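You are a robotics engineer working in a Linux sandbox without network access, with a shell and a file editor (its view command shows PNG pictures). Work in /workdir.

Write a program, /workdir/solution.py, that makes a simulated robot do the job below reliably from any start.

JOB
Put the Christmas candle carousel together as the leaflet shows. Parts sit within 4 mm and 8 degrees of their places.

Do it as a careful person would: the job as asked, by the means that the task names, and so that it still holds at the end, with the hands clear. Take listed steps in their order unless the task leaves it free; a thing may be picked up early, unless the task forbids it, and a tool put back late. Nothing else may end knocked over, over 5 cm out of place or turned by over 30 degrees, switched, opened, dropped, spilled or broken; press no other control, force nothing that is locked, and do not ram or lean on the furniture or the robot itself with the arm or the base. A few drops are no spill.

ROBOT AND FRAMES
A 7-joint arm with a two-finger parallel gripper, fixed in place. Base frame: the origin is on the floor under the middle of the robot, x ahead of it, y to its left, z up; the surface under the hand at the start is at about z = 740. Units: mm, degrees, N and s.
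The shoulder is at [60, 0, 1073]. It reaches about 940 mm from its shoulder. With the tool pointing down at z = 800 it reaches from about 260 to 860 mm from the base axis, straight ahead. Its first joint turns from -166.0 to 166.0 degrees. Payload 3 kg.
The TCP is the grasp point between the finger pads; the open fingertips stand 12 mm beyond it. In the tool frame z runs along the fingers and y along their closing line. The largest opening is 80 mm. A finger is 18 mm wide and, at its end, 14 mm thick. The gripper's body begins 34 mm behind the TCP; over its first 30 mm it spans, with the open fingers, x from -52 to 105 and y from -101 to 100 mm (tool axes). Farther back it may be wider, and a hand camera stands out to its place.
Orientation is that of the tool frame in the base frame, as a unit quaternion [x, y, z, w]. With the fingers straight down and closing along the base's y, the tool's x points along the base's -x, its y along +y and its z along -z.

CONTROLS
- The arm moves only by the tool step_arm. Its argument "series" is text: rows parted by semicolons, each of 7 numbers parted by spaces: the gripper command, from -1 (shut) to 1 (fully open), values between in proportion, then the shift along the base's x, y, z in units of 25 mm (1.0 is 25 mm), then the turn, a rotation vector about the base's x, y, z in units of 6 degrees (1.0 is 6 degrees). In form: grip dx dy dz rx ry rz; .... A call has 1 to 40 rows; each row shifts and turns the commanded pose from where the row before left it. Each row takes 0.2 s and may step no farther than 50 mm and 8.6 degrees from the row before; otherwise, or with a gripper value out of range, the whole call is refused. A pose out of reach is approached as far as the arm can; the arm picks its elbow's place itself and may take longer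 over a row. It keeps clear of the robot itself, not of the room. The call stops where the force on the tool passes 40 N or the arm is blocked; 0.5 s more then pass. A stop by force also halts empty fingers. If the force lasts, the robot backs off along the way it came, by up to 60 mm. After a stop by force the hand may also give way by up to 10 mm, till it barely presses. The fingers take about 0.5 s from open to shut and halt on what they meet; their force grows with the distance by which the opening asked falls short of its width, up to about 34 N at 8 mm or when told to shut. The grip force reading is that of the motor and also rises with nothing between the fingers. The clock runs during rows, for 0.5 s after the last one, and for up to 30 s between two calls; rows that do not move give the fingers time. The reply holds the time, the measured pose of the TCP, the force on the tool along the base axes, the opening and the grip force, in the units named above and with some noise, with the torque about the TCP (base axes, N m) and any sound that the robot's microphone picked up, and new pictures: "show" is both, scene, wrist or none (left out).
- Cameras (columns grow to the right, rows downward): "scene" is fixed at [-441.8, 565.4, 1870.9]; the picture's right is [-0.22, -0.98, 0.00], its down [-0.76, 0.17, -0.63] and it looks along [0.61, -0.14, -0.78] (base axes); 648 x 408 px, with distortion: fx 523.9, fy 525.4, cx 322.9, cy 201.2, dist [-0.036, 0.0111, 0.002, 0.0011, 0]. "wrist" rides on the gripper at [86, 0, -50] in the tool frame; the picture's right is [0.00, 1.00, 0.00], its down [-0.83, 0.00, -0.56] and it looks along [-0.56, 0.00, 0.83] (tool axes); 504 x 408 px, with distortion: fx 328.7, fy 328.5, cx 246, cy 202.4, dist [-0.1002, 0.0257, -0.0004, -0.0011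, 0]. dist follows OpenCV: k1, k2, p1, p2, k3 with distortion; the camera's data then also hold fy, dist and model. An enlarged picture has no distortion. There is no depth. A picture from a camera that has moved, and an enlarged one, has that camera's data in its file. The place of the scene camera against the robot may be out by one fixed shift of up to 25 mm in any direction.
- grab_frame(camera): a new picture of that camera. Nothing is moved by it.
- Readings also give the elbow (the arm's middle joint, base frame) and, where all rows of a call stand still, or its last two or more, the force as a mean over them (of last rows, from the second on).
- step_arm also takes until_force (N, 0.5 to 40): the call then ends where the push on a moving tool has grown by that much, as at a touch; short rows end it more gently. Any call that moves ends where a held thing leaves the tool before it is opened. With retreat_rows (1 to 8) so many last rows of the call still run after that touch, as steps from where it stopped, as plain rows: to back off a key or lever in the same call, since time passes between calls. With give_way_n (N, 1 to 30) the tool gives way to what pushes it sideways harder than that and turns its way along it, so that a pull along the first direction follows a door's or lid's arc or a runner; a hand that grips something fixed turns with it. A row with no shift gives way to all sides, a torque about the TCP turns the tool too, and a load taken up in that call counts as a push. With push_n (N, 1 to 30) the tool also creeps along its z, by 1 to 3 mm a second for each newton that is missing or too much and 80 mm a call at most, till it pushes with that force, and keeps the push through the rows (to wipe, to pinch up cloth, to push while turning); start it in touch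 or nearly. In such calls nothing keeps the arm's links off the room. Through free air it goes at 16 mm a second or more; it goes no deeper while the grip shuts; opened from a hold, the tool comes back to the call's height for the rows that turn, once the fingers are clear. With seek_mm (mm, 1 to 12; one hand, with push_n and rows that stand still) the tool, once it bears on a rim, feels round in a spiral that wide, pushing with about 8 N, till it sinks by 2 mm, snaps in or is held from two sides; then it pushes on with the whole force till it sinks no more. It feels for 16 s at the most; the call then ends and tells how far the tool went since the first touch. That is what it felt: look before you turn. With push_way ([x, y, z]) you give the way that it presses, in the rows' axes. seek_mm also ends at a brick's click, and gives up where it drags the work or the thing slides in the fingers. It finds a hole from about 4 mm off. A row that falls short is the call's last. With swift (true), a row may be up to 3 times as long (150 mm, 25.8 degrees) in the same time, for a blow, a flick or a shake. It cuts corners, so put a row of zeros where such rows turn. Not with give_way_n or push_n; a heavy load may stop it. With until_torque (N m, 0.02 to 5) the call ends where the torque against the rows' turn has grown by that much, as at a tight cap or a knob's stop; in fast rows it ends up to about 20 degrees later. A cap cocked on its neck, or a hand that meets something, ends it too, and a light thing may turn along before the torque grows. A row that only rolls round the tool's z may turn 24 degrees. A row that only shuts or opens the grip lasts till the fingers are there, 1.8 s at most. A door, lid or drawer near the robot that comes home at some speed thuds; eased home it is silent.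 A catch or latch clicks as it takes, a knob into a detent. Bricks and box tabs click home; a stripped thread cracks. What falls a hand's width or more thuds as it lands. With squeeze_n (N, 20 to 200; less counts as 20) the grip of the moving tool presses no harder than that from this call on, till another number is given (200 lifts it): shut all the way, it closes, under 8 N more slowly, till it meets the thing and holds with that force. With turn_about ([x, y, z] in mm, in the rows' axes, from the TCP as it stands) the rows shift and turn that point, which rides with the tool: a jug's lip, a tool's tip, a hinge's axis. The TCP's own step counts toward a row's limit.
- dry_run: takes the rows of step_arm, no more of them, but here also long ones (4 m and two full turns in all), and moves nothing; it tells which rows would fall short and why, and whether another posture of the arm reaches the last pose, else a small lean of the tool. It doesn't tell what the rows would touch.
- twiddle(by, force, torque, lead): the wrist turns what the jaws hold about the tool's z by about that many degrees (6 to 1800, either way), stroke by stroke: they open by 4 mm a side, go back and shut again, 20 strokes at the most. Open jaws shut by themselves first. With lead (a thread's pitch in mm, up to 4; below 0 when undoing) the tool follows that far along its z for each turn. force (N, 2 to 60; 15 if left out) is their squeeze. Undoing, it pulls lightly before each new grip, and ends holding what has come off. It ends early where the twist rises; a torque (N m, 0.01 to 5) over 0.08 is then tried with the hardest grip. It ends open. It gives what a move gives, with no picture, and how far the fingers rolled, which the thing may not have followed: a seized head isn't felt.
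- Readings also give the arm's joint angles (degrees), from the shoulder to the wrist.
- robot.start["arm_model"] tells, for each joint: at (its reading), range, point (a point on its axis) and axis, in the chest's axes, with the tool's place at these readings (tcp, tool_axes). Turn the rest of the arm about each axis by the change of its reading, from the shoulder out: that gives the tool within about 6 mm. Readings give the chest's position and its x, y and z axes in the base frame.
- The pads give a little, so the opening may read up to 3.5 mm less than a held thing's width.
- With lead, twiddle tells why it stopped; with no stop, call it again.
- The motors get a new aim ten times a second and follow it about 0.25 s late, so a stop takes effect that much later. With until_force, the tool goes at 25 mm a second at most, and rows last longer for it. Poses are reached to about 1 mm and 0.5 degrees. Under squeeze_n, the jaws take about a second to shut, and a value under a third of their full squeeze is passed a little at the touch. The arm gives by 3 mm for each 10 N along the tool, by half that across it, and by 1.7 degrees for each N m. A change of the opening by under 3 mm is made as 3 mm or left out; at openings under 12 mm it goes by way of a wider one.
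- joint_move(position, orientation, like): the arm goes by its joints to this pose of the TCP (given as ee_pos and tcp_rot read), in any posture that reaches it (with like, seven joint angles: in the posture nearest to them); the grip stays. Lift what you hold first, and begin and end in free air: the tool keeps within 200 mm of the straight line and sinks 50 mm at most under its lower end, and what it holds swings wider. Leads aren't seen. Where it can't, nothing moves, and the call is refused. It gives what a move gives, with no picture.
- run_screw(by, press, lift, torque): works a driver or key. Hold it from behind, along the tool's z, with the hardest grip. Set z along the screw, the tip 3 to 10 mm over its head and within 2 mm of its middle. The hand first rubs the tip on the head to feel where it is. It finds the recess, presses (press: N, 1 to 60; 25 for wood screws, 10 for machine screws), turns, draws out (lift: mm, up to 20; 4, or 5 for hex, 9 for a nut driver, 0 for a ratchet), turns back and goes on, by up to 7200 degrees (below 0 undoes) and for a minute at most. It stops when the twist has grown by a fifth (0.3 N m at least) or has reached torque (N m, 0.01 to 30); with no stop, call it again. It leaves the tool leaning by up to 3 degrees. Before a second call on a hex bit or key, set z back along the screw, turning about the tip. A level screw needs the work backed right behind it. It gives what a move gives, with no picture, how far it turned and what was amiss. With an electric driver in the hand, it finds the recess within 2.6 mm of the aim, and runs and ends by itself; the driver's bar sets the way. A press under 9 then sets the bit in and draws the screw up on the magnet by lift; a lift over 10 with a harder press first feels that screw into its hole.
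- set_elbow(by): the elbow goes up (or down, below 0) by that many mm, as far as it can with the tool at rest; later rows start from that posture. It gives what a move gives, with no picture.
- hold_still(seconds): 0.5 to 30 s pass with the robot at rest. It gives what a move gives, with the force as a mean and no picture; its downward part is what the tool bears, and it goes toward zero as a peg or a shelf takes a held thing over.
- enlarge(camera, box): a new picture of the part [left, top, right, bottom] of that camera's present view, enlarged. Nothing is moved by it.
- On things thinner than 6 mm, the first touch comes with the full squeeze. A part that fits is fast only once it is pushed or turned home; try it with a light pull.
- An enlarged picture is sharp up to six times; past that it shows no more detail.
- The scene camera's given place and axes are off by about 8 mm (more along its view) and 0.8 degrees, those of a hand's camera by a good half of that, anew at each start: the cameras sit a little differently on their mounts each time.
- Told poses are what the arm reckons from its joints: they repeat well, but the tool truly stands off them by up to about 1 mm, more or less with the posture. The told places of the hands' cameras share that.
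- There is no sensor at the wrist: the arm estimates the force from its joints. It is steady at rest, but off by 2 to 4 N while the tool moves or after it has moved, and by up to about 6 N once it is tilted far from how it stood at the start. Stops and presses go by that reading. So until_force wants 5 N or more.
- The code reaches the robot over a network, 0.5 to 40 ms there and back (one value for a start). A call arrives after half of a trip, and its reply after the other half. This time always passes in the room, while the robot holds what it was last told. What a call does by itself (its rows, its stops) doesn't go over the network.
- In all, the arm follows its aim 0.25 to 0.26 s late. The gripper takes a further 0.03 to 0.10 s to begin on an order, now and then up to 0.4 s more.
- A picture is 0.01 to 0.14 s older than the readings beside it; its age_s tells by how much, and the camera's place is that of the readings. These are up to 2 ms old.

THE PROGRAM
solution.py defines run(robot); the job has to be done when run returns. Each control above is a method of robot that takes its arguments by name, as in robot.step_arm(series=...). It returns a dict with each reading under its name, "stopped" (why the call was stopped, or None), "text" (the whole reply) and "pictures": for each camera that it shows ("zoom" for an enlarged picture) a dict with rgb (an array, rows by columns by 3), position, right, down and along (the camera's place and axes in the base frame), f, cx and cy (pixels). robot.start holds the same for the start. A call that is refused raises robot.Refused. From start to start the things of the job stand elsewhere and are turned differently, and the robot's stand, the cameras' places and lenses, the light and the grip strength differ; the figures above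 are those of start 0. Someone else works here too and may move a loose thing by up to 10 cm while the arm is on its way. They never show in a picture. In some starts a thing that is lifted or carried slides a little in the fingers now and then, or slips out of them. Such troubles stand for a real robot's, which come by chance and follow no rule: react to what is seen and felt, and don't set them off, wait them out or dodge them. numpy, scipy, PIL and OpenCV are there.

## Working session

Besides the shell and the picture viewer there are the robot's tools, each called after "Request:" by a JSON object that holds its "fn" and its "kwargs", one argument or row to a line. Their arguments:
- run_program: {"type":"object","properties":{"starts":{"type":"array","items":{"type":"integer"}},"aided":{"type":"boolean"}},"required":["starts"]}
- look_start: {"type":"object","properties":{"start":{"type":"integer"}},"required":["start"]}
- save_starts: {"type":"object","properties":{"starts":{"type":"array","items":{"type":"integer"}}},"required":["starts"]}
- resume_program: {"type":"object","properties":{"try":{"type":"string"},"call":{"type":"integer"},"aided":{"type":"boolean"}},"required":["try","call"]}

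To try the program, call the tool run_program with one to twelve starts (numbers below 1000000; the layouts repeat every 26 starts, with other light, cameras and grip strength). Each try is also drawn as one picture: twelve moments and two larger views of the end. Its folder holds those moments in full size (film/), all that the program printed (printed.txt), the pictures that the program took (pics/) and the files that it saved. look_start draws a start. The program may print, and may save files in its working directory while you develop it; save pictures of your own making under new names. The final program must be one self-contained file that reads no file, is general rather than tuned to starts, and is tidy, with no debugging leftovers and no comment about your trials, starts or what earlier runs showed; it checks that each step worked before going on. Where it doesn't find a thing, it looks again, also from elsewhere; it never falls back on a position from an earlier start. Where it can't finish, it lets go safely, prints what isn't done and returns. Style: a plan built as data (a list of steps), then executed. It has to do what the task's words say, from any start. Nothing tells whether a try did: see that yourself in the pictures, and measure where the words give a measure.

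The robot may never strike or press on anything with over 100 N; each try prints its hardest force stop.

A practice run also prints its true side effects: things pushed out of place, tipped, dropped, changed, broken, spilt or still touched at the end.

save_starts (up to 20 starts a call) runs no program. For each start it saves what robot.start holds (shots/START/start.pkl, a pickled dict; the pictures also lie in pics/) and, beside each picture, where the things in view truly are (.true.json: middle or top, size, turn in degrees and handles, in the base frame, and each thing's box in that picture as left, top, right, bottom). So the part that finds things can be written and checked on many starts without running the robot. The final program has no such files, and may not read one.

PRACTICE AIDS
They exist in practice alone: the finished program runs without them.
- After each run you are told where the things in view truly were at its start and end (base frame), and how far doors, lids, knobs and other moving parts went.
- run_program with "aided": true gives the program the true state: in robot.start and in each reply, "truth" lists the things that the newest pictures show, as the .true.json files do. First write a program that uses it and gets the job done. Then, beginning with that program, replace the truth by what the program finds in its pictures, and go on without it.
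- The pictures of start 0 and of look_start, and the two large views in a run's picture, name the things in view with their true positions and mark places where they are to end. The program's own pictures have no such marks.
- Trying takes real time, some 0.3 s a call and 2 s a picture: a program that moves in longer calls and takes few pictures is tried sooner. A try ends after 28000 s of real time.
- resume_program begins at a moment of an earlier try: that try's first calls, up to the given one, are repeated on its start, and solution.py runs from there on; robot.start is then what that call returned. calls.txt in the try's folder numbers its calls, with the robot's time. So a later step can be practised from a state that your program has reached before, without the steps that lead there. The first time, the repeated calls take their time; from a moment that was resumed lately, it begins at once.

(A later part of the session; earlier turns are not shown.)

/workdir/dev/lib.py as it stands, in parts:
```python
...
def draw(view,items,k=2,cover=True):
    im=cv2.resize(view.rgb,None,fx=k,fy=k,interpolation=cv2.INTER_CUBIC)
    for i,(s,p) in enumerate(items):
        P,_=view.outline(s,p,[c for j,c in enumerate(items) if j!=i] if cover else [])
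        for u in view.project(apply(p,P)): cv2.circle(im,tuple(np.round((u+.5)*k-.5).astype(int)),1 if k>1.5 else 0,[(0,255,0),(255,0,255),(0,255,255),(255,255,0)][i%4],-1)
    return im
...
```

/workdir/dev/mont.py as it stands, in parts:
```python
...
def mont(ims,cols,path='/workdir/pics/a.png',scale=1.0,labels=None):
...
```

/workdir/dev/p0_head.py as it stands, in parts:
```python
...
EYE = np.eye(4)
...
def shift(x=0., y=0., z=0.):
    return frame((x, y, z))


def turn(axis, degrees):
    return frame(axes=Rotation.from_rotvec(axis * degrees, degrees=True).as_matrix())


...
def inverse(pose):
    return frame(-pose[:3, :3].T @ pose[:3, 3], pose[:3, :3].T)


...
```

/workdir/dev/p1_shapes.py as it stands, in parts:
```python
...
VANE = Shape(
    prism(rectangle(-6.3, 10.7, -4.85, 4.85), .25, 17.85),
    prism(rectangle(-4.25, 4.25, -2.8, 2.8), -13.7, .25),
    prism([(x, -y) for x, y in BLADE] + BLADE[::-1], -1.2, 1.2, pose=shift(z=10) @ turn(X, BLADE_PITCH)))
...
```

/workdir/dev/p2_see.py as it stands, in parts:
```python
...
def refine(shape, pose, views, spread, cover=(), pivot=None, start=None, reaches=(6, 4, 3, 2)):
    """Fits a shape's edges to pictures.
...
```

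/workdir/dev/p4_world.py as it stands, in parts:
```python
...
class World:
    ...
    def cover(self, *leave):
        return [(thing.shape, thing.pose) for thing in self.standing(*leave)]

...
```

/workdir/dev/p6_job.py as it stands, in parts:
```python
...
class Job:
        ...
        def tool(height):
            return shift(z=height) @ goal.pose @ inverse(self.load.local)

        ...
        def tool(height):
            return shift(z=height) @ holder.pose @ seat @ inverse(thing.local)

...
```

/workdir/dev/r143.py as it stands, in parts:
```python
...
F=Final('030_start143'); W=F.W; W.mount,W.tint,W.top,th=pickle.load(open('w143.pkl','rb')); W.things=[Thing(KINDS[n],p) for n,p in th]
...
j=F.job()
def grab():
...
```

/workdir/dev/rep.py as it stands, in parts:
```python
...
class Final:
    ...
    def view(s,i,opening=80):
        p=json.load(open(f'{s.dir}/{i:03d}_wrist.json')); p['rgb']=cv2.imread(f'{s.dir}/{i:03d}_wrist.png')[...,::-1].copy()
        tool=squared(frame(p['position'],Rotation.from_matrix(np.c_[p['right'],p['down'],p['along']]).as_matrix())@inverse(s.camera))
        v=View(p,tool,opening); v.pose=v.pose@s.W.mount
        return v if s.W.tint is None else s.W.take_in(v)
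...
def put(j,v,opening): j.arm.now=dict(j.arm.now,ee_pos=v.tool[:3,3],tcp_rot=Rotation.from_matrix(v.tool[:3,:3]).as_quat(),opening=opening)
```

```bash
cd /workdir; cat dev/p4_world.py
```

```text
# ---------------------------------------------------------------- what is on the table

def resting(shape, pose):
    """The pose, lowered until the shape touches the level z = 0."""
    return shift(z=-apply(pose, shape.corners)[:, 2].min()) @ pose


def toppled(shape, *angles):
    return [resting(shape, turn(Y, angle)) for angle in angles]


def lying_vane(roll):
    """A vane rolled about its blade, with both its ends on the ground."""
    poses = [resting(VANE, turn(Y, pitch) @ turn(X, roll)) for pitch in np.arange(-15, 25, .2)]
    return min(poses, key=lambda pose: apply(pose, VANE.middle)[2])


RACK_TOP = 22.
BLADE_FLAT = shift(z=1.2) @ turn(X, -BLADE_PITCH) @ shift(z=-10)
TURNED_OVER = shift(z=10) @ turn(X, 180) @ shift(z=-10)

# `fold` is the number of like positions in a full turn; `rests` are the poses in which a thing is laid out,
# `falls` those in which it may also come to lie, and `steady` is a lean from which it still tips back upright.
Kind = namedtuple('Kind', 'name shape colour count fold rests falls steady', defaults=([EYE], [], 0))
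ROUND = 24
KINDS = {kind.name: kind for kind in (
    Kind('base', BASE, 'dark', 1, 2),
    Kind('leaflet', LEAFLET, 'grey', 1, 1),
    Kind('vane rack', VANE_RACK, 'pale', 1, 2),
    Kind('post rack', POST_RACK, 'pale', 1, 2),
    Kind('bridge', BRIDGE, 'dark', 1, 2, falls=[resting(BRIDGE, turn(X, 90))], steady=55),
    Kind('turntable', TURNTABLE, 'pale', 1, 3, falls=toppled(TURNTABLE, 108.4), steady=45),
    Kind('hub', HUB, 'red', 1, 6, falls=toppled(HUB, 90, 134), steady=50),
    Kind('candle', CANDLE, 'red', 2, ROUND, falls=toppled(CANDLE, 90)),
    Kind('post', POST, 'pale', 2, ROUND, falls=toppled(POST, 91.2)),
    Kind('tree', TREE, 'green', 2, ROUND, falls=toppled(TREE, 98.4)),
    Kind('snowman', SNOWMAN, 'grey', 1, ROUND, falls=toppled(SNOWMAN, 95.7)),
    Kind('vane', VANE, 'pale', 6, 1,
         rests=[*map(lying_vane, (-90, -80, -40, 90, 152)), BLADE_FLAT, shift(z=RACK_TOP) @ BLADE_FLAT]))}

# Where parts may stand in their racks.
PERCHES = {
    'candle': ('post rack', [shift(55 * k - 82.5, 0, 6) for k in range(4)]),
    'post': ('post rack', [shift(55 * k - 82.5, 0, 18.5) for k in range(4)]),
    'vane': ('vane rack', [shift(52 * k - 130, 0, RACK_TOP) @ turn(Z, side) @ turn(Y, 3)
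                           for k in range(6) for side in (90, -90)])}

ROTORS = (TURNTABLE, HUB)
# How far the things that take other parts may shift and turn between two looks.
PLAY = {BASE: [3, 3, 0, 0, 0, 1], TURNTABLE: [1.5, 1.5, 0, .4, .4, 3], HUB: [1.5, 1.5, 0, 1, 1, 3]}
CELL, SPAN = 4., 1200.
GRID = np.dstack(np.meshgrid(*[np.arange(-SPAN, SPAN, CELL)] * 2))


def spins(kind):
    return [turn(Z, angle) for angle in np.arange(0, 360, 360 / kind.fold)]


def like(kind, pose, other):
    """Of the poses that look the same as this one, the nearest to the other."""
    return min((pose @ spin for spin in spins(kind)), key=lambda pose: angle_between(pose, other))


def at_level(points, z):
    return np.concatenate([points, np.full(points.shape[:-1] + (1,), z)], -1)


class Thing:
    """A thing and its pose; in the hand or once fitted, it follows its holder."""

    def __init__(self, kind, pose):
        self.kind, self.shape, self.holder, self.local = kind, kind.shape, None, squared(pose)

    @property
    def pose(self):
        return self.local if self.holder is None else self.holder.pose @ self.local

    @pose.setter
    def pose(self, pose):
        self.local = squared(pose if self.holder is None else inverse(self.holder.pose) @ pose)

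    @property
    def middle(self):
        return apply(self.pose, self.shape.middle)

    @property
    def cloud(self):
        return apply(self.pose, self.shape.cloud)

    def attach(self, holder):
        pose, self.holder = self.pose, holder
        self.pose = pose


class World:
    """The things that the wrist camera has found."""

    def __init__(self):
        self.things, self.mistakes = [], []
        self.mount, self.tint, self.top = EYE, None, None

    def all(self, name):
        return [thing for thing in self.things if thing.kind.name == name]

    def loose(self, name):
        return [thing for thing in self.all(name) if thing.holder is None]

    def seats(self, step):
        """The poses of a step's seats that are still empty."""
        taken = [thing.pose for thing in self.all(step.part) if isinstance(thing.holder, Thing)]
        return [holder.pose @ seat for holder in self.all(step.holder) for seat in step.seats
                if all(distance(holder.pose @ seat, other) > 12 for other in taken)]

    def standing(self, *leave):
        return [thing for thing in self.things if thing not in leave and not isinstance(thing.holder, Arm)]

    def cover(self, *leave):
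        return [(thing.shape, thing.pose) for thing in self.standing(*leave)]

    def family(self, holder):
        """A thing and all that has been fitted to it."""
        return [holder] + [part for thing in self.things if thing.holder is holder for part in self.family(thing)]

    def rigid(self, holder):
        """A thing and the fitted parts that cannot turn against it."""
        return [holder] + [part for part in self.things if part.holder is holder and part.shape not in ROTORS]

    def whole(self, holder):
        """One shape for a thing and those parts."""
        parts = self.rigid(holder)
        return holder.shape if len(parts) == 1 else Shape(*(
            Solid(solid.rings, inverse(holder.pose) @ part.pose @ solid.pose)
            for part in parts for solid in part.shape.solids))

    def take_in(self, view):
        view.sort_colours(self.tint)
        if self.top is not None:
            view.over_table = sample(self.top, (view.ground() + SPAN) / CELL) > 0
        return view

    def map_table(self, views):
        self.tint, self.top = table_tint(views), None
        table = sum(sample(np.float32(self.take_in(view).colours['table'] & view.clear),
                           view.project(at_level(GRID, TABLE))) * (view.pose[2, 2] < -.7) for view in views)
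        table = cv2.morphologyEx(np.uint8(table > .5), cv2.MORPH_OPEN, np.ones((7, 7)))
        outlines = cv2.findContours(table, cv2.RETR_EXTERNAL, cv2.CHAIN_APPROX_SIMPLE)[0]
        self.top = cv2.fillConvexPoly(np.zeros_like(table), cv2.convexHull(max(outlines, key=cv2.contourArea)), 1)
        for view in views:
            self.take_in(view)

    def evidence(self, kind, view, *leave):
        """Per pixel: 1 for the kind's colour where no known thing explains it, -1 for bare table."""
        alike, other = np.zeros((2, *view.size), np.uint8)
        own = view.colours[kind.colour]
        for thing in self.standing(*leave):
            mask = view.mask(thing.shape, thing.pose)
            if thing.kind.colour == kind.colour or thing.shape is LEAFLET and kind.colour != 'green':
                alike |= mask
            elif thing.shape is BASE:
                own = own & ~(view.colours['brown'] & (grow(mask, 2) > 0))
                alike |= view.mask(FITTINGS, thing.pose) * (kind.colour == 'pale')
            other |= mask
        alike = grow(alike, 2)
        marks = np.where(own, 1., -.3 * (other == 0)) * (alike == 0) * view.over_table
        return np.float32(np.where(view.colours['table'], -1, marks) * view.clear)

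    def strays(self, view):
        """Places round the hand where a picture shows something that no known thing explains."""
        def margin(point):
            return int(5 * view.focal / max(np.linalg.norm(point - view.eye, axis=-1).min(), 50)) + 1

        ground, thick = view.ground(), margin(view.eye * (1, 1, 0) + TABLE * Z)
        odd = (view.colours['warm'] | view.colours['green']) & (shrink(np.uint8(view.clear), thick) > 0)
        odd &= sample(shrink(self.top, 6), (ground + SPAN) / CELL) > 0
        odd &= np.linalg.norm(ground - view.tool[:2, 3], axis=2) < 200
        for thing in self.standing():
            odd &= grow(view.mask(thing.shape, thing.pose), margin(thing.cloud)) == 0
        pixels = cv2.connectedComponentsWithStats(shrink(np.uint8(odd), (thick + 1) // 2))[3][1:].astype(int)
        return ground[pixels[:, 1], pixels[:, 0]]

    @staticmethod
    def seeing(views, point, most=4):
        """The views that have the point nearest to their middles."""
        away = [np.linalg.norm(view.project(point) - view.centre) for view in views]
        return [views[i] for i in np.argsort(away) if views[i].holds(views[i].project(point), 12)
                and views[i].clear[tuple(np.int32(views[i].project(point)[::-1]))]][:most]

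    @staticmethod
    def spots(kind, marks, height):
        """Places at a height over the table where the kind's colour gathers, the strongest first."""
        level = at_level(GRID, TABLE + height)
        seen = sum(sample(np.dstack([np.maximum(mark, 0), np.float32(view.clear)]), view.project(level))
                   for view, mark in marks.items())
        blur = min(kind.shape.size / 6, 40) / CELL
        heap = cv2.GaussianBlur(seen[..., 0] / np.maximum(seen[..., 1], 1), (0, 0), blur)
        peaks = (heap == grow(heap, int(2 * blur) + 2)) & (heap > .06)
        return GRID[peaks][np.argsort(-heap[peaks])][:kind.count + 6]

    @staticmethod
    def guesses(kind, rests, spot, marks):
        """Resting poses near a spot whose silhouettes best cover the kind's colour."""
        shape = kind.shape
        step = max(1.5, shape.size / 70)
        half, slack = int(.75 * shape.size / step) + 4, int((.3 * shape.size + 10) / step)
        offsets = np.arange(-half - slack, half + slack + 1) * step
        found = []
        for rest in rests:
            middle = apply(rest, shape.middle)
            level = TABLE + min(middle[2], 20)
            plane = at_level(np.dstack(np.meshgrid(offsets, offsets)) + spot, level)
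            flat = {view: sample(np.dstack([mark, np.maximum(mark, 0)]), view.project(plane))
                    for view, mark in marks.items()}
            fold = 1 if lean(rest) > 1 else 360 if shape in (BASE, *ROTORS) or kind.fold == ROUND else kind.fold
            for yaw in np.arange(0, 360 / fold, 5 + 5 * (shape.size < 150)):
                pose = on_table(*spot, yaw) @ shift(*-middle[:2]) @ rest
                score, area = 0, 0
                for view in marks:
                    def cast(points):
                        rays = apply(pose, points) - view.eye
                        return (view.eye[:2] + rays[:, :2] * (level - view.eye[2]) / np.minimum(rays[:, 2:], -1)
                                - spot) / step + half
                    mask = shape.paint((2 * half + 1,) * 2, cast)
                    pattern = np.float32(np.dstack([mask, -1. * (grow(mask, 4) - mask)]))
                    score = score + cv2.matchTemplate(flat[view], pattern, cv2.TM_CCORR)
                    area += int(mask.sum())
                _, best, _, cell = cv2.minMaxLoc(score)
                found.append((best / (area + 1), id(rest), shift(*(np.array(cell) - slack) * step) @ pose))
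        found.sort(key=lambda guess: -guess[0])
        kept = []
        for score, rest, pose in found:
            if score > max(.05, .5 * found[0][0]) and all(
                    rest != other or angle_between(pose, seen) > 30 for other, seen in kept):
                kept.append((rest, pose))
        return [pose for _, pose in kept[:8]]

    def settle(self, kind, pose, views, *leave, spin=False):
        """Fits a resting thing; `spin` first tries all turns of a round body about its own axis."""
        cover = self.cover(*leave)
        spread = [5, 5, *[.4 * (kind.shape is VANE)] * 3, 0 if kind.fold == ROUND and lean(pose) < 20 else 6]
        fit = refine(kind.shape, pose, views, spread, cover, reaches=(8, 5, 3, 2))
        if spin and kind.shape in (BASE, *ROTORS):
            poses = [fit.pose @ turn(Z, angle) for angle in np.arange(0, 360 / kind.fold, 2)]
            pose = max(poses, key=lambda pose: glance(kind.shape, pose, views))
            fit = refine(kind.shape, pose, views, spread, cover, reaches=(4, 3, 2))
        return fit

    def gap(self, shape, pose):
        """The distance from a shape in this pose to the nearest known thing."""
        points = np.vstack([np.zeros(3)] + [thing.cloud for thing in self.standing()])
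        return cKDTree(points).query(apply(pose, shape.cloud))[0].min()

    def possible(self, shape, pose):
        """Whether a shape in this pose stays out of the table and the known things, and has something to rest on."""
        points = apply(pose, shape.cloud)
        sunk = points[None, points[:, 2] < TABLE - 3, :2]
        if sunk.size and sample(cv2.erode(self.top, np.ones((7, 7))), (sunk + SPAN) / CELL).any():
            return False
        if any(other.encloses(apply(inverse(where), points), 2).mean() > .2 for other, where in self.cover()):
            return False
        return points[:, 2].min() < TABLE + 12 or self.gap(shape, pose) < 6

    def loosen(self, kind, fit, views):
        """Fits a part in all its freedoms, since it may lie or lean on something; keeps its fit if that will do."""
        shape, middle, best = kind.shape, shift(*apply(fit.pose, kind.shape.middle)), fit
        if fit.support > .7 or len(views) < 2 or shape is not VANE and self.gap(shape, fit.pose) > 25:
            return fit
        sight = unit(sum(unit(view.eye - middle[:3, 3]) for view in views))
        tilts = [EYE] + [turn(unit(fit.pose[:3, i] * (1, 1, 0)), angle) for i in (0, 1) for angle in (-15, 15)
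                         if abs(fit.pose[2, i]) < .7]
        if shape is VANE:
            tilts += [turn(unit(np.cross(Z, fit.pose[:3, 0])), angle) for angle in (-15, 15) if lean(fit.pose) > 45]
        for height, tilt in product((0, 10, 20, 32), tilts):
            pose = shift(*sight * height / sight[2]) @ middle @ tilt @ inverse(middle) @ fit.pose
            other = refine(shape, pose, views, [5, 5, 5, 10, 10, 10], self.cover(), reaches=(8, 5, 3, 3, 2))
            if (other.support > max(best.support, fit.support + .06) and other.count > .6 * fit.count
                    and self.possible(shape, other.pose) and (shape is VANE or self.gap(shape, other.pose) < 6)):
                best = other
        return best

    def likelier_twin(self, fit, views):
        """A vane looks much the same when it is turned over about its blade; only its tenon tells the two apart."""
        twin = refine(VANE, fit.pose @ TURNED_OVER, views, [1, 1, 1, 1, 1, 1], self.cover(), reaches=(3, 2))
        return twin if twin.support > fit.support and self.possible(VANE, twin.pose) else fit

    @staticmethod
    def fill(shape, pose, marks):
        """How well the silhouette agrees with the colours, from -1 to 1."""
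        total, area = 0, 1
        for view, mark in marks.items():
            mask = view.mask(shape, pose)
            total += (mark * mask).sum() - (np.maximum(mark, 0) * (grow(mask, 5) - grow(mask, 1))).sum()
            area += np.where(mark == 0, .25, 1)[(mask > 0) & view.clear & view.over_table].sum()
        return total / area

    def candidates(self, kind, rests, marks, height=None):
        """Poses in which a thing of this kind may rest, going by its colour near the table or at a given height."""
        poses = []
        for spot in self.spots(kind, marks, height or min(kind.shape.middle[2], 20)):
            near = self.seeing(list(marks), np.r_[spot, TABLE + 10], 3)
            poses += self.guesses(kind, rests, spot, {view: marks[view] for view in near}) if near else []
        return poses

    def forget(self, thing):
        self.things.remove(thing)
        self.mistakes.append((thing.kind, thing.pose))

    def doubts(self, kind, pose):
        """How often a thing of this kind has been given up in this pose."""
        return sum(other is kind and distance(pose, where) < 5 and lean(inverse(where) @ pose) < 15
                   for other, where in self.mistakes)

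    def merit(self, kind, fit, marks, perched):
        """Edges and colours both count, but before a holder of its own colour a part shows only its edges."""
        fill, merit = self.fill(kind.shape, fit.pose, marks), 0
        if fill > .1 and fit.support > (.38 if len(marks) > 1 else .5):
            merit = fit.support + fill / 2 + (.1 if perched else -.12 * (len(marks) == 1))
            merit *= perched or self.possible(kind.shape, fit.pose)
        elif perched and fill > -.1 and kind.colour in ('pale', 'dark'):
            others = [thing for thing in self.things if thing.kind.name in PERCHES]
            merit = (fit.support + .17) * all(distance(fit.pose, thing.pose) > 16 for thing in others)
        return merit - .08 * min(self.doubts(kind, fit.pose), 3)

    def find(self, kind, views, fallen=False):
        """Adds the things of this kind that are not known yet, as far as the pictures show them."""
        if len(self.all(kind.name)) >= kind.count:
            return
        marks = {view: self.evidence(kind, view) for view in views}
        rack, perches = PERCHES.get(kind.name, (None, ()))
        perches = [thing.pose @ perch for thing in self.all(rack) for perch in perches]
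        perches += [seat for step in PLAN if step.part == kind.name for seat in self.seats(step)]
        poses = self.candidates(kind, kind.rests + kind.falls * fallen, marks)
        if fallen:
            poses += self.candidates(kind, [shift(z=20) @ rest for rest in kind.rests + kind.falls], marks)
        if fallen and kind.fold == ROUND:
            poses += self.candidates(kind, [shift(z=20)], marks, 10 + kind.shape.size)
        poses, fits = [pose for pose in poses if self.possible(kind.shape, pose)], []
        for pose, perched in [*product(perches, [True]), *product(poses, [False])]:
            near = self.seeing(views, apply(pose, kind.shape.middle * (1, .2, .2)))
            if near and self.fill(kind.shape, pose, {view: marks[view] for view in near}) > -.15:
                fits.append((self.settle(kind, pose, near, spin=True), near, perched))
        while fits and len(self.all(kind.name)) < kind.count:
            seen = [{view: marks[view] for view in near} for _, near, _ in fits]
            if fallen or kind.shape is VANE:
                ranks = np.argsort([-fit.support - self.fill(kind.shape, fit.pose, shown) / 2
                                    for (fit, _, _), shown in zip(fits, seen)])
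                for i in ranks[:4 if fallen and fits[ranks[0]][0].support < .7 else 1]:
                    fits[i] = (self.loosen(kind, *fits[i][:2]), *fits[i][1:])
            merits = [self.merit(kind, fit, shown, perched) for (fit, _, perched), shown in zip(fits, seen)]
            fit, near, _ = fits.pop(int(np.argmax(merits)))
            if kind.shape is VANE:
                fit = self.likelier_twin(fit, near)
            note('find', kind.name, fit.pose, fit.support, max(merits), len(near))
            if max(merits) < .62:
                break
            self.things.append(Thing(kind, fit.pose))
            marks = {view: self.evidence(kind, view) for view in views}

    def spin(self, rotor, views, far=False):
        """Finds how a round holder is turned; with `far` it may have gone beyond its next like position."""
        shape, parts = self.whole(rotor), self.rigid(rotor)
        telling = shape if rotor.shape is HUB else Shape(*shape.solids[1:])
        half = 180 if far and parts[1:] else 180 / rotor.kind.fold - 5 * bool(parts[1:])
        poses = [rotor.pose @ turn(Z, angle) for angle in np.arange(-half, half, 2)]
        marks = np.array([glance(telling, pose, views) for pose in poses])
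        peaks = [poses[i] for i in np.argsort(-marks) if marks[i] >= np.roll(marks, 3 - i)[:7].max()]
        fits = [refine(shape, pose, views, PLAY[rotor.shape], self.cover(*parts), pose)
                for pose in [rotor.pose] + peaks[:3]]
        fit = max(fits, key=lambda fit: fit.support + (.02 + .08 * bool(parts[1:])) * (fit is fits[0]))
        if fit.support > .45 and fit.count > max(100, .7 * fits[0].count):
            if angle_between(fit.pose, rotor.pose) > 4: note('spin', rotor.kind.name, rotor.pose, fit.pose, np.array([f.support * 100 for f in fits]))
            rotor.pose = fit.pose

    def follow(self, views):
        """Finds the base anew, with all that stands on it."""
        base, = self.all('base')
        shape, parts, before, fits = self.whole(base), self.rigid(base), base.pose, []
        marks = {view: self.evidence(base.kind, view, *self.family(base)) for view in views}
        for base.pose in [before] + self.candidates(base.kind, [turn(Z, bearing(before[:3, 0]))], marks):
            fits.append(refine(shape, base.pose, views, [5, 5, 0, 0, 0, 4], self.cover(*parts), reaches=(8, 5, 3, 2)))
        base.pose = max(fits, key=lambda fit: fit.support * (fit.count > 200) + .05 * (fit is fits[0])).pose
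        self.spin(base, views, far=True)
        fit = refine(shape, base.pose, views, PLAY[BASE], self.cover(*parts))
        note('follow', fit.pose, fit.support, fit.count)
        base.pose = fit.pose if fit.support > .5 and fit.count > 200 else before
        for rotor in self.family(base):
            if rotor.shape in ROTORS:
                self.spin(rotor, views, far=True)

    def touch_up(self, view):
        """Takes small errors out of the places of the loose things that a picture shows."""
        for thing in [thing for thing in self.things if thing.holder is None and thing.shape is not BASE]:
            fit = refine(thing.shape, thing.pose, [view], [3, 3, 0, 0, 0, 3], self.cover(thing), reaches=(12, 8, 5, 3))
            if fit.support > .55 and fit.count > 80:
                thing.pose = fit.pose

    def find_all(self, views, fallen=True):
        """Looks for all that is missing; tells whether everything is known then."""
        for kind in KINDS.values():
            self.find(kind, views, fallen and any(step.part == kind.name for step in PLAN))
        return len(self.things) == sum(kind.count for kind in KINDS.values())

    def update(self, views):
        """Fits the loose things anew, or forgets them where the table is bare, and looks for what is missing."""
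        self.follow(views)
        for thing in [thing for thing in self.things if thing.holder is None and thing.shape is not BASE]:
            near = self.seeing(views, thing.middle)
            fit = self.settle(thing.kind, thing.pose, near, thing)
            if fit.support > .55 and len(near) > 1:
                thing.pose = fit.pose
            if any(view.shows_table(thing.shape, thing.pose) for view in near):
                note('forget', thing.kind.name, thing.pose)
                self.things.remove(thing)
        return self.find_all(views)

    def calibrate(self, views):
        """Finds how the camera sits on its mount from pictures of the base, taken from several sides."""
        base, = self.all('base')
        spread = [10, 10, .5, 0, 0, 4, 6, 6, 12, .6, .6, .6]
        fits = [refine(BASE, base.pose, views, spread, start=depth * np.eye(12)[8], reaches=(16, 10, 6, 4))
                for depth in (-24, -12, 0, 12, 24)]
        fit = max(fits, key=lambda fit: fit.support)
        for view in views:
            view.pose = view.pose @ fit.mount
        pose = self.settle(base.kind, fit.pose, views, base, spin=True).pose
        for view in views:
            view.pose = view.pose @ inverse(fit.mount)
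        fit = refine(BASE, on_table(*pose[:2, 3], bearing(pose[:3, 0])), views, spread,
                     start=np.r_[np.zeros(6), fit.moved[6:]], reaches=(6, 4, 3, 3, 2, 2))
        note('calibrate', fit.moved[6:], fit.support)
        if fit.support > .55:
            base.pose, self.mount = fit.pose, fit.mount
        return fit.support > .55
```

```bash
cd /workdir; cat dev/rep.py dev/r143.py dev/hold.py; cat dev/p1_shapes.py
```

```text
from lib import *
import json,glob
class Final:
    """pictures of a run of the final build"""
    def __init__(s,name):
        s.dir=f'/workdir/runs/{name}/pics'; s.ids=sorted(int(os.path.basename(f).split('_')[0]) for f in glob.glob(s.dir+'/*_wrist.png'))
        s.start=pickle.load(open('/workdir/runs/029_start130/shots.pkl','rb'))['start']
        x=Run('029_start130').shots[0]; s.camera=inverse(x['pose'])@View(dict(x['pic'],rgb=cv2.imdecode(x['pic']['rgb'],1)),x['pose'],80).pose
        s.W=World()
    def view(s,i,opening=80):
        p=json.load(open(f'{s.dir}/{i:03d}_wrist.json')); p['rgb']=cv2.imread(f'{s.dir}/{i:03d}_wrist.png')[...,::-1].copy()
        tool=squared(frame(p['position'],Rotation.from_matrix(np.c_[p['right'],p['down'],p['along']]).as_matrix())@inverse(s.camera))
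        v=View(p,tool,opening); v.pose=v.pose@s.W.mount
        return v if s.W.tint is None else s.W.take_in(v)
    def survey(s):
        W=s.W; views=[s.view(i) for i in s.ids[1:15]]; W.map_table(views[:8]); [W.take_in(v) for v in views]
        for n in ('base','leaflet','turntable'): W.find(KINDS[n],views[:8])
        W.calibrate(views[8:])
        for v in views: v.pose=v.pose@W.mount
        W.things=W.all('base'); W.map_table(views)
        for n in ('leaflet','vane rack','post rack'): W.find(KINDS[n],views)
    def job(s):
        class R: pass
        r=R(); r.start=dict(s.start); j=Job.__new__(Job); j.arm=Arm(r); j.world=s.W; j.planner=Planner(j.arm,j.world); j.load=j.grip=j.held=None; j.examined=[]
        return j
def put(j,v,opening): j.arm.now=dict(j.arm.now,ee_pos=v.tool[:3,3],tcp_rot=Rotation.from_matrix(v.tool[:3,:3]).as_quat(),opening=opening)
from rep import *
F=Final('030_start143'); W=F.W; W.mount,W.tint,W.top,th=pickle.load(open('w143.pkl','rb')); W.things=[Thing(KINDS[n],p) for n,p in th]
base,=W.all('base'); base.pose=on_table(430,384,133)
def add(n,holder,local):
    t=Thing(KINDS[n],holder.pose@local); t.attach(holder); W.things.append(t); return t
tt=add('turntable',base,shift(z=24)@turn(Z,-107-133)); 
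for st in PLAN[1:6]:
    for s in st.seats: add(st.part,W.all(st.holder)[0],s)
hub=add('hub',base,shift(z=144.8)@turn(Z,76-133))
for a in (60,120,180,300): add('vane',hub,turn(Z,a)@shift(21.3,0,17.8)@DROOP)
j=F.job()
def grab():
    v=F.view(710,18); put(j,v,18)
    best=None
    for g in fitting_grips(KINDS['vane']):
        tool=above(v.tool,-HOVER); p=tool@inverse(g.pose); e=abs(p[2,0])
        f=refine(VANE,p,[v],[4,4,.7,2.5,2,5],W.cover(),frame(p[:3,3]),reaches=(12,8,5,3,2))
        if best is None or f.support*(f.count>60)>best[0].support: best=f,g,tool
    f,g,tool=best; t=Thing(KINDS['vane'],f.pose); W.things.append(t); t.holder=j.arm; t.local=inverse(g.pose); j.load,j.grip,j.held=t,g,t.local
    return t,f,g
def see(i):
    v=F.view(i,9); put(j,v,9); j.sight_load(v); v.near.append((j.load.shape,j.load.pose)); return W.take_in(v)
if __name__=='__main__':
    t,f,g=grab(); print(fmt(f.pose),f.support,fmt(g.pose)); ims=[]
    for i in (717,724,727,731,748,764):
        NOTES.clear(); v=see(i); ok=j.sight_holder(hub,v) if i>717 else None
        print(i,ok,'local',fmt(inverse(t.local)),'world',fmt(t.pose),NOTES)
        im=draw(v,[(x.shape,x.pose) for x in W.things if x.kind.name in('vane','hub')],3)[::-1,::-1]; ims.append(im[60:660,500:1020].copy())
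    mont(ims,3)
"""in-hand test: python3 hold.py VARIANT part-of-2"""
from lib import *
import glob,random
var=sys.argv[1]
if var=='old': exec(open('old8/p6_job.py').read())
if 'fat' in var:
    FINGER=Shape(prism(rectangle(-9,9,-1,14),-7,12.5),FINGER.solids[1])
random.seed(1); cases=[]
for name in sorted(glob.glob('/workdir/runs/02[89]*')):
    r=Run(name.split('/')[-1]); holds=[]; cur=[]
    for i,x in enumerate(r.shots):
        h=[(n,inverse(x['pose'])@p) for n,p,k in x['things'] if k=='hand']
        if h and x['opening']>1.5 and (not cur or cur[-1][1]==h[0][0] and abs(x['opening']-r.shots[i-1]['opening'])<1 and x['call']-r.shots[i-1]['call']<12): cur.append((i,*h[0]))
        else:
            if len(cur)>1: holds.append(cur)
            cur=[(i,*h[0])] if h else []
    for hd in holds:
        o=r.shots[hd[0][0]]['opening']; key=hd[0][1]+(('9' if 8<o<11 else '32' if o>25 else 'x') if hd[0][1]=='vane' else '')
        for k,(i,n,loc) in enumerate(hd):
            if random.random()<{'vane9':.2,'vane32':.08,'vanex':.3}.get(key,.08): cases.append((r.dir.split('/')[-1],i,key,loc))
from collections import defaultdict
R=defaultdict(lambda:[0,0]); bad=[]; last=None
for name,i,key,loc in cases:
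    if name!=last: r=Run(name); last=name
    v=r.view(i); j=r.job(i); t=j.load; down=j.arm.pose[:3,:3].T@-Z
    pts=t.shape.cloud if t.shape is not VANE else np.array([(0,0,-13.7),(0,0,0)])
    s=random.choice((1,-1))
    for test,P in (('same',EYE),('slide',shift(*-down*random.uniform(4,12))),('pivot',turn(Y,s*random.uniform(10,25)))):
        t.local=j.held=P@loc; j.grip=Grip(inverse(t.local),0,0,0,0); j.sight_load(v)
        e=np.linalg.norm(apply(t.local,pts)-apply(loc,pts),axis=1).max() if t.shape is VANE or t.shape is BRIDGE else np.linalg.norm(t.local[:3,3]-loc[:3,3])
        R[key,test][0]+=e<2.5; R[key,test][1]+=1
        if e>=2.5 and test=='same': bad.append(f'{name[-3:]}#{i}:{key}:{e:.0f}')
for key in sorted({k for k,_ in R}): print(var,key,*[f'{t} {R[key,t][0]}/{R[key,t][1]}' for t in ('same','slide','pivot')])
print(bad)
# ---------------------------------------------------------------- shapes

def circle(radius, centre=(0, 0), start=0, end=360):
    count = int(np.clip(9 * np.sqrt(radius), 16, 96) * (end - start) / 360)
    angles = np.radians(np.linspace(start, end, count, endpoint=end - start < 360))
    return radius * np.c_[np.cos(angles), np.sin(angles)] + centre


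def rectangle(x0, x1, y0, y1):
    return np.array([(x0, y0), (x1, y0), (x1, y1), (x0, y1)], float)


class Solid:
    """A stack of convex rings: sampled edges for fitting and convex pieces for covering."""

    def __init__(self, rings, pose=EYE):
        self.rings, self.pose = rings, pose
        rings = apply(pose, rings)
        up, count = pose[:3, 2], rings.shape[1]
        along, rise = np.roll(rings, -1, 1) - rings, np.diff(rings, axis=0)
        sides = unit(np.cross(along[:-1], rise))
        faces = np.concatenate([np.tile(-up, (1, count, 1)), sides, np.tile(up, (1, count, 1))])
        if len(rings) == 1:
            faces[0] = up
        start, run, one, other = (np.vstack([a.reshape(-1, 3), b.reshape(-1, 3)]) for a, b in (
            (rings, rings[:-1]), (along, rise),
            (faces[:-1], sides), (faces[1:], np.roll(sides, 1, 1))))
        bend = (one * other).sum(1)
        crease = (bend < .8) | (bend > .99999) & (np.arange(len(bend)) < rings.size // 3)
        convex = (np.cross(other, one) * run).sum(1) > 0
        pieces = np.ceil(np.linalg.norm(run, axis=1) / 1.5).astype(int)
        edge = np.repeat(np.arange(len(run)), pieces)
        share = (np.arange(len(edge)) - (np.cumsum(pieces) - pieces)[edge] + .5) / pieces[edge]
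        self.edges = np.c_[start[edge] + run[edge] * share[:, None], unit(run)[edge], one[edge], other[edge],
                           crease[edge], convex[edge], (np.linalg.norm(run, axis=1) / np.maximum(pieces, 1))[edge]]
        self.pieces = []
        for low, high, side in zip(rings, rings[1:], sides):
            if (high[0] - low[0]) @ up > .3:
                planes = np.r_[np.c_[side, (side * low).sum(1)], [[*up, high[0] @ up], [*-up, -low[0] @ up]]]
                self.pieces.append((np.vstack([low, high]), planes))
        rim = self.edges[np.isclose(self.edges[:, :3] @ up, rings[-1, 0] @ up), :3]
        middle = rim.mean(0)
        steps = np.linspace(0, 1, int(np.linalg.norm(rim - middle, axis=1).max() / 4) + 2)
        self.lid = (middle + steps[:, None, None] * (rim - middle)).reshape(-1, 3)


def lathe(profile, x=0., y=0.):
    outline = circle(max(r for r, _ in profile))
    outline /= np.hypot(*outline[0])
    return Solid([np.c_[outline * r, np.full(len(outline), z)] for r, z in profile], shift(x, y))


def prism(outline, *levels, pose=EYE):
    """An outline drawn up between two levels; with one level, a mark such as a hole's rim."""
    return Solid([np.c_[outline, np.full(len(outline), z)] for z in levels], pose)


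class Shape:
    """Several solids that move as one."""

    def __init__(self, *solids):
        self.solids = solids
        self.edges = np.vstack([solid.edges for solid in solids])
        self.pieces = [piece for solid in solids for piece in solid.pieces]
        self.corners = np.vstack([corners for corners, _ in self.pieces])
        self.breaks = np.cumsum([len(corners) for corners, _ in self.pieces])[:-1]
        self.centres = np.array([corners.mean(0) for corners, _ in self.pieces])
        self.radii = np.array([np.linalg.norm(c - c.mean(0), axis=1).max() for c, _ in self.pieces])
        self.size = np.ptp(self.corners, axis=0).max()
        self.middle = (self.corners.min(0) + self.corners.max(0)) / 2
        skin = np.vstack([self.corners, self.edges[:, :3]] + [solid.lid for solid in solids])
        cells = np.floor(skin / max(3, self.size / 50)).astype(int)
        self.cloud = skin[np.unique(cells, axis=0, return_index=True)[1]]

    def contour(self, eye, spacing):
        """Points and directions of the outline and the creases that face the eye."""
        edges = self.edges
        sight = eye - edges[:, :3]
        one, other = (sight * edges[:, 6:9]).sum(1) > 0, (sight * edges[:, 9:12]).sum(1) > 0
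        edges = edges[(one ^ other) & (edges[:, 13] > 0) | one & other & (edges[:, 12] > 0)]
        edges = edges[np.unique(np.cumsum(edges[:, 14]) // spacing, return_index=True)[1]]
        return edges[:, :3], edges[:, 3:6]

    def hides(self, points, eye):
        """Which of the points lie behind this shape, seen from the eye."""
        hidden = np.zeros(len(points), bool)
        centres = self.centres - eye
        near = (centres ** 2).sum(1) - (unit(points - eye) @ centres.T) ** 2 < self.radii ** 2
        for i in np.flatnonzero(near.any(0)):
            planes = self.pieces[i][1]
            slope = (points[near[:, i]] - eye) @ planes[:, :3].T
            cut = (planes[:, 3] - .15 - planes[:, :3] @ eye) / np.where(slope == 0, 1e-9, slope)
            hidden[near[:, i]] |= np.where(slope < 0, cut, 0).max(1) < np.where(slope < 0, 1, cut).min(1, initial=1)
        return hidden

    def encloses(self, points, depth):
        """Which of the points lie that deep inside this shape."""
        return np.any([(points @ planes[:, :3].T < planes[:, 3] - depth).all(1) for _, planes in self.pieces], 0)

    def paint(self, size, project):
        """The silhouette as a mask; `project` takes the shape's points to pixels."""
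        mask = np.zeros(size, np.uint8)
        pixels = np.clip(project(self.corners) * 8, -3e4, 3e4).round().astype(np.int32)
        for piece in np.split(pixels, self.breaks):
            cv2.fillConvexPoly(mask, cv2.convexHull(piece), 1, shift=3)
        return mask


def ball(radius, height, start, end):
    angles = np.radians(np.linspace(start, end, 5))
    return list(zip(radius * np.cos(angles), height + radius * np.sin(angles)))


BLADE = [(11, 5.3), (68.9, 18.9), (75, 17.85), (79.5, 14.2), (82, 8.6)]
BLADE_PITCH = 28.

FITTINGS = Shape(
    lathe([(10.2, 20), (10.2, 22), (2.5, 22), (2.5, 55.5), (1.5, 56.5)]),
    *(lathe([(4.2, 20), (4.2, 35), (3, 36.2)], x=x) for x in (-74, 74)),
    *(lathe([(16, 20), (16, 22.3), (10.5, 23), (10.5, 38)], y=y) for y in (-78, 78)),
    *(prism(circle(8.6, (0, y)), 38) for y in (-78, 78)))
BASE = Shape(lathe([(104.6, 0), (104.6, 12), (99.8, 14), (98.8, 14), (98.8, 20)]), *FITTINGS.solids)
TURNTABLE = Shape(
    lathe([(50, 0), (50, 1.2), (50, 6.5), (50, 8), (8, 8), (8, 40), (4, 43), (4, 145.8), (2.8, 147)]),
    *(lathe([(3, 8), (3, 17), (2, 18)], *apply(turn(Z, a), (34, 0, 0))[:2]) for a in (60, 180, 300)))
TREE = Shape(lathe([(10, 0), (10, 10), (14.5, 10), (7.5, 27), (12, 27), (4.4, 43), (8, 43), (1, 58)]))
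SNOWMAN = Shape(lathe([*ball(13.2, 10, -49, 45), (9.5, 21), *ball(9.7, 27.3, -18, 45),
                       (10.5, 35), (10.5, 37), (6.4, 37), (7, 49)]))
CANDLE = Shape(lathe([(7, 0), (7, 60), (1.3, 68)]))
POST = Shape(lathe([(11, 0), (11, 8), (11, 13), (11, 20), (7.3, 24), (9.3, 35.5), (8.9, 52), (7.05, 71),
                    (9.5, 76), (9.5, 90.5), (4, 90.5), (4, 102.8), (2.8, 104)]))
BRIDGE = Shape(
    prism(np.vstack([circle(14, (76, 0), -90, 90), circle(14, (-76, 0), 90, 270)]), 0, 12),
    *(prism(circle(r, (x, 0)), 12) for x, r in ((-74, 6.7), (0, 7.5), (74, 6.7))))
HUB = Shape(
    lathe([(29, 0), (29, 18), (8, 18), (8, 30), (9.5, 34), (8.2, 39.5), (2, 44.5)]),
    *(prism(rectangle(15.25, 26.75, -4.25, 4.25), 18, pose=turn(Z, a)) for a in range(0, 360, 60)))
VANE = Shape(
    prism(rectangle(-6.3, 10.7, -4.85, 4.85), .25, 17.85),
    prism(rectangle(-4.25, 4.25, -2.8, 2.8), -13.7, .25),
    prism([(x, -y) for x, y in BLADE] + BLADE[::-1], -1.2, 1.2, pose=shift(z=10) @ turn(X, BLADE_PITCH)))
VANE_RACK = Shape(
    prism(np.vstack([circle(4, (151 * x, 21 * y), 90 * k, 90 * k + 90)
                     for k, (x, y) in enumerate([(1, 1), (-1, 1), (-1, -1), (1, -1)])]), 0, 22),
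    *(prism(rectangle(-3, 3, -4.5, 4.5) + (52 * k - 130, 0), 22) for k in range(6)))
POST_RACK = Shape(prism(rectangle(-115, 115, -30, 30), 0, 18))
LEAFLET = Shape(prism(rectangle(-210, 210, 0, 297), -2, 0, pose=shift(z=5) @ turn(X, 60)),
                prism(rectangle(-210, 210, 2, 160), 0, 2))
FINGER = Shape(prism(rectangle(-9, 9, 0, 14), -7, 12.5),
               Solid([np.c_[rectangle(-11, 11, 10, 27), np.full(4, -34)],
                      np.c_[rectangle(-9, 9, 2, 16), np.full(4, -7)]]))
```

```bash
cd /workdir/dev; time python3 r143.py 2>&1 | cut -c1-600; diff old8/p6_job.py p6_job.py; diff old8/p2_see.py p2_see.py
```

```text
(740.7 36.0 754.9|122.5 -0.9 -28.8) 0.6832750945939609 (2.0 0.0 26.6|180.0 -24.0 180.0)
717 None local (2.9 -0.7 28.6|-176.3 -48.9 176.0) world (707.5 27.9 816.8|134.3 -22.2 -32.7) ['  sight vane (712.2 18.0 817.2|122.6 -0.4 -27.5) 0.42 70', '  slid (11.5 -0.6 -0.5|-0.8 -25.0 -2.3) 0.54 67']
724 True local (4.0 -1.2 57.6|-176.4 -53.7 177.1) world (436.8 411.3 923.1|72.7 -5.6 0.0) ['  sight vane (436.4 407.9 952.4|73.6 -1.2 -0.5) 0.36 56', '  slid (3.7 1.5 -29.1|-0.8 -4.8 1.0) 0.52 108', '  sight hub (430.8 385.0 884.8|73.5 -1.2 -2.4) 0.62 1011']
727 True local (3.6 -1.2 57.3|-175.6 -54.0 176.8) world (436.5 407.1 901.3|74.3 -1.7 -0.9) ['  sight vane (436.5 407.1 901.3|74.3 -1.7 -0.9) 0.54 92', '  sight hub (429.3 381.6 884.7|74.5 -2.3 -2.1) 0.64 1072']
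731 False local (4.0 -1.2 57.6|-176.4 -53.7 177.1) world (433.1 402.7 898.0|75.3 -2.7 -0.2) ['  sight vane (434.6 403.1 898.1|74.9 -3.1 -1.4) 0.37 77', '  sight hub (428.5 381.3 884.7|73.9 -3.1 -1.9) 0.23 1006']
748 True local (4.0 -1.2 57.6|-176.4 -53.7 177.1) world (431.1 397.5 923.3|75.8 -0.9 -1.8) ['  sight vane (432.4 398.0 923.6|75.5 -1.2 -2.8) 0.24 77', '  sight hub (430.6 384.5 884.8|73.5 -1.1 -2.0) 0.62 740']
764 True local (4.0 -1.2 57.6|-176.4 -53.7 177.1) world (430.2 397.1 922.9|75.0 -1.0 -0.7) ['  sight vane (431.5 397.9 923.0|75.0 -1.6 -1.6) 0.37 92', '  sight hub (430.7 384.4 884.8|73.5 -1.2 -2.0) 0.61 771']
174c174
<         return max(fits, key=lambda fit: fit.support)
---
>         return max(fits, key=gain)
200c200
<         """Fits the load close to where it was gripped, unless it has plainly slid."""
---
>         """Fits the load close to where it was held, unless it has plainly slid."""
204c204,205
<         starts = slides + [slide @ turn(Y, angle) for slide in slides[:4] for angle in (12, -12, 24, -24)]
---
>         starts = slides + [inverse(load.local @ self.grip.pose)]
>         starts += [slide @ turn(Y, angle) for slide in slides[:4] for angle in (12, -12, 24, -24)]
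206c207
<         slid = self.match(load, [view], [1.5, 1, 3, 3, 4, 3], starts, tool, len(slides))
---
>         slid = self.match(load, [view], [1.5, 1, 3, 3, 4, 3], starts, tool, len(slides) + 1)
208c209,211
<         if slid.support > max(SEEN, self.sight(load, [view], [.6, .5, 1.5, 1.5, 1, 2], [EYE], tool) + .05):
---
>         kept = self.match(load, [view], [.6, .5, 1.5, 1.5, 1, 2], [EYE], tool)
>         note('  sight', load.kind.name, kept.pose, kept.support, kept.count)
>         if slid.support > SEEN and gain(slid) > gain(kept) + .05 * kept.count:
210c213
<             note('  slid', inverse(self.held) @ load.local, slid.support)
---
>             note('  slid', inverse(self.held) @ load.local, slid.support, slid.count)
211a215,216
>         elif kept.support > SEEN:
>             load.pose = kept.pose
121a122,126
> def gain(fit):
>     """How many more edges a fit has found than chance would give; hiding its edges does a pose no good."""
>     return (fit.support - .3) * fit.count
> 
> 
real	0m12.202s
user	0m12.028s
sys	0m0.290s
```

View /workdir/pics/a.png

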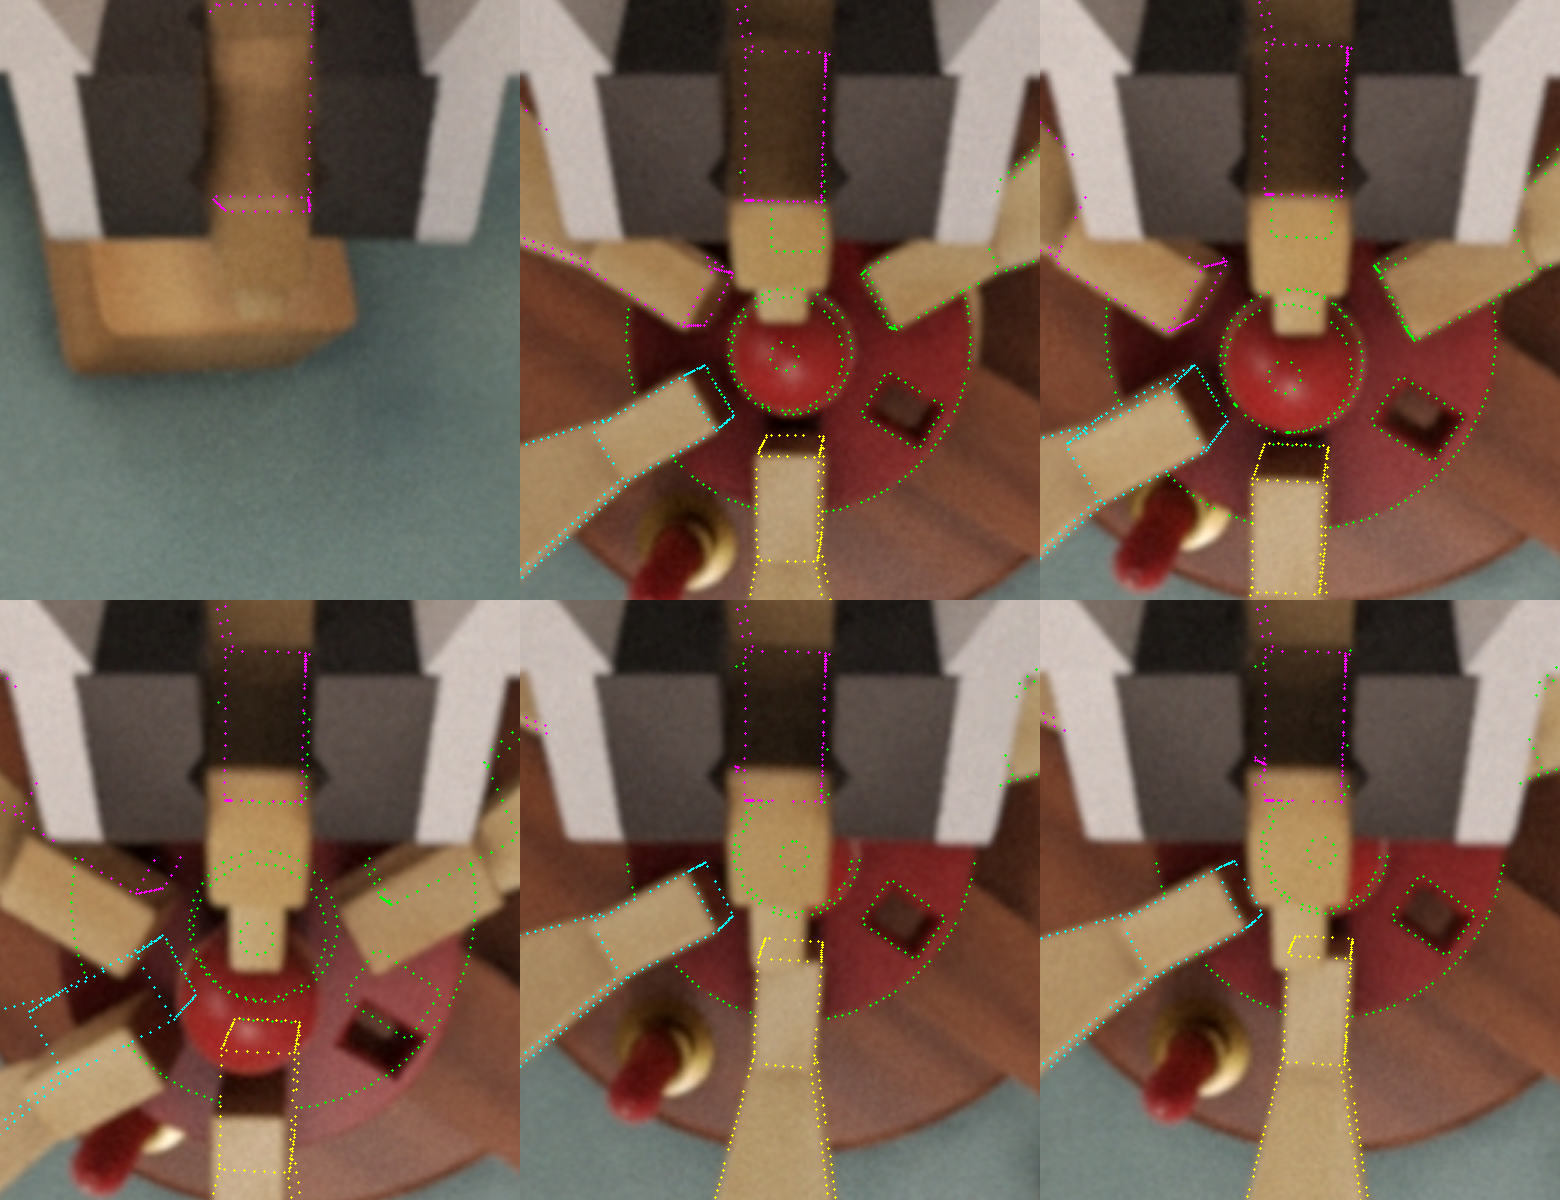

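```bash
cd /workdir/dev; cat > r143b.py <<'E'
from r143 import *
t,f,g=grab(); ims=[]
for i in (717,724,727,731,748,764):
    v=F.view(i,9); put(j,v,9); tool=j.arm.pose
    out=[]
    for nm,P in (('grip',EYE),('+5',shift(z=5)),('-4',shift(z=-4)),('x3',shift(x=3)),('x-3',shift(x=-3)),('p10',turn(Y,10)),('p-10',turn(Y,-10))):
        pose=tool@P@inverse(g.pose)
        fit=refine(VANE,pose,[v],[1.5,1,3,3,4,3],W.cover(),tool@P,reaches=(12,8,5,3,2))
        out.append(fit); print(i,nm,fmt(inverse(fit.pose)@tool),round(fit.support,2),fit.count)
    im=draw(v,[(VANE,tool@inverse(g.pose)),(VANE,out[0].pose)],3)[::-1,::-1]; ims.append(im[0:600,500:1020].copy())
mont(ims,3)
E
python3 r143b.py
```

```text
717 grip (0.7 -0.2 26.0|-179.9 -23.1 -179.1) 0.44 68
717 +5 (3.4 -0.0 30.3|-179.6 -21.4 179.9) 0.27 65
717 -4 (1.3 -0.3 24.8|-179.8 -23.2 -179.2) 0.44 67
717 x3 (5.4 0.0 26.4|-179.9 -21.8 -179.9) 0.3 62
717 x-3 (-0.6 -0.2 27.9|179.6 -22.5 -179.0) 0.48 72
717 p10 (2.2 -0.3 27.8|-179.6 -15.0 178.6) 0.28 63
717 p-10 (2.2 -0.2 27.8|179.0 -32.4 -178.9) 0.4 71
724 grip (1.3 -0.2 25.6|-179.9 -23.2 180.0) 0.69 60
724 +5 (3.6 -0.1 30.6|179.4 -24.6 -179.5) 0.47 69
724 -4 (1.8 -0.0 24.8|179.9 -23.3 -179.7) 0.69 57
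724 x3 (3.3 -0.1 22.1|179.9 -24.3 -179.8) 0.74 54
724 x-3 (0.3 -0.1 27.2|179.7 -23.1 -179.9) 0.62 62
724 p10 (1.2 0.1 25.2|179.8 -11.3 -178.9) 0.52 57
724 p-10 (1.7 -0.2 25.8|-178.9 -31.1 179.3) 0.34 62
727 grip (1.4 -0.4 24.4|179.8 -20.3 -179.9) 0.66 61
727 +5 (4.2 -0.1 31.6|179.9 -23.7 -179.4) 0.55 59
727 -4 (1.9 -0.1 23.6|-179.4 -20.5 -179.5) 0.67 70
727 x3 (4.2 -0.1 24.5|-179.9 -22.5 -179.5) 0.55 63
727 x-3 (-0.2 -0.4 26.5|-180.0 -19.5 179.7) 0.54 58
727 p10 (2.2 -0.0 27.4|-179.7 -14.1 -179.1) 0.44 65
727 p-10 (1.3 -0.3 25.8|-178.6 -32.9 178.6) 0.33 53
731 grip (2.0 -0.2 26.3|180.0 -24.3 179.8) 0.42 50
731 +5 (3.5 -0.2 29.3|179.1 -23.2 -179.2) 0.38 52
731 -4 (0.1 -0.3 22.4|-179.7 -22.3 179.6) 0.35 55
731 x3 (4.5 -0.2 22.5|-178.8 -21.9 180.0) 0.59 67
731 x-3 (-0.2 -0.1 28.8|-179.9 -23.7 179.6) 0.38 52
731 p10 (1.1 -0.2 24.0|-179.3 -13.5 -179.7) 0.53 65
731 p-10 (3.3 -0.4 27.6|179.9 -33.1 178.9) 0.42 46
748 grip (2.1 -0.3 26.7|-179.5 -21.3 179.5) 0.44 65
748 +5 (3.6 -0.3 30.4|179.9 -24.5 179.7) 0.36 68
748 -4 (0.1 -0.4 22.3|179.8 -22.7 -179.8) 0.35 62
748 x3 (4.4 -0.3 22.6|-178.8 -21.9 179.7) 0.6 68
748 x-3 (-0.4 -0.1 28.5|179.0 -23.0 179.8) 0.34 64
748 p10 (2.1 -0.3 25.6|179.4 -14.9 -179.2) 0.45 67
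748 p-10 (2.7 -0.4 27.1|179.6 -30.0 179.1) 0.37 61
764 grip (2.1 -0.4 27.2|-179.8 -22.1 179.3) 0.44 63
764 +5 (3.4 -0.2 29.8|-179.3 -24.3 179.5) 0.37 67
764 -4 (-0.0 -0.3 22.5|-179.7 -22.9 179.7) 0.36 63
764 x3 (4.7 -0.3 22.3|-179.0 -22.8 179.6) 0.58 67
764 x-3 (-0.2 -0.1 28.3|179.1 -22.9 179.9) 0.35 65
764 p10 (1.6 -0.2 25.4|179.7 -14.0 -179.0) 0.46 64
764 p-10 (2.7 0.0 27.2|-179.7 -30.4 179.7) 0.36 62
```

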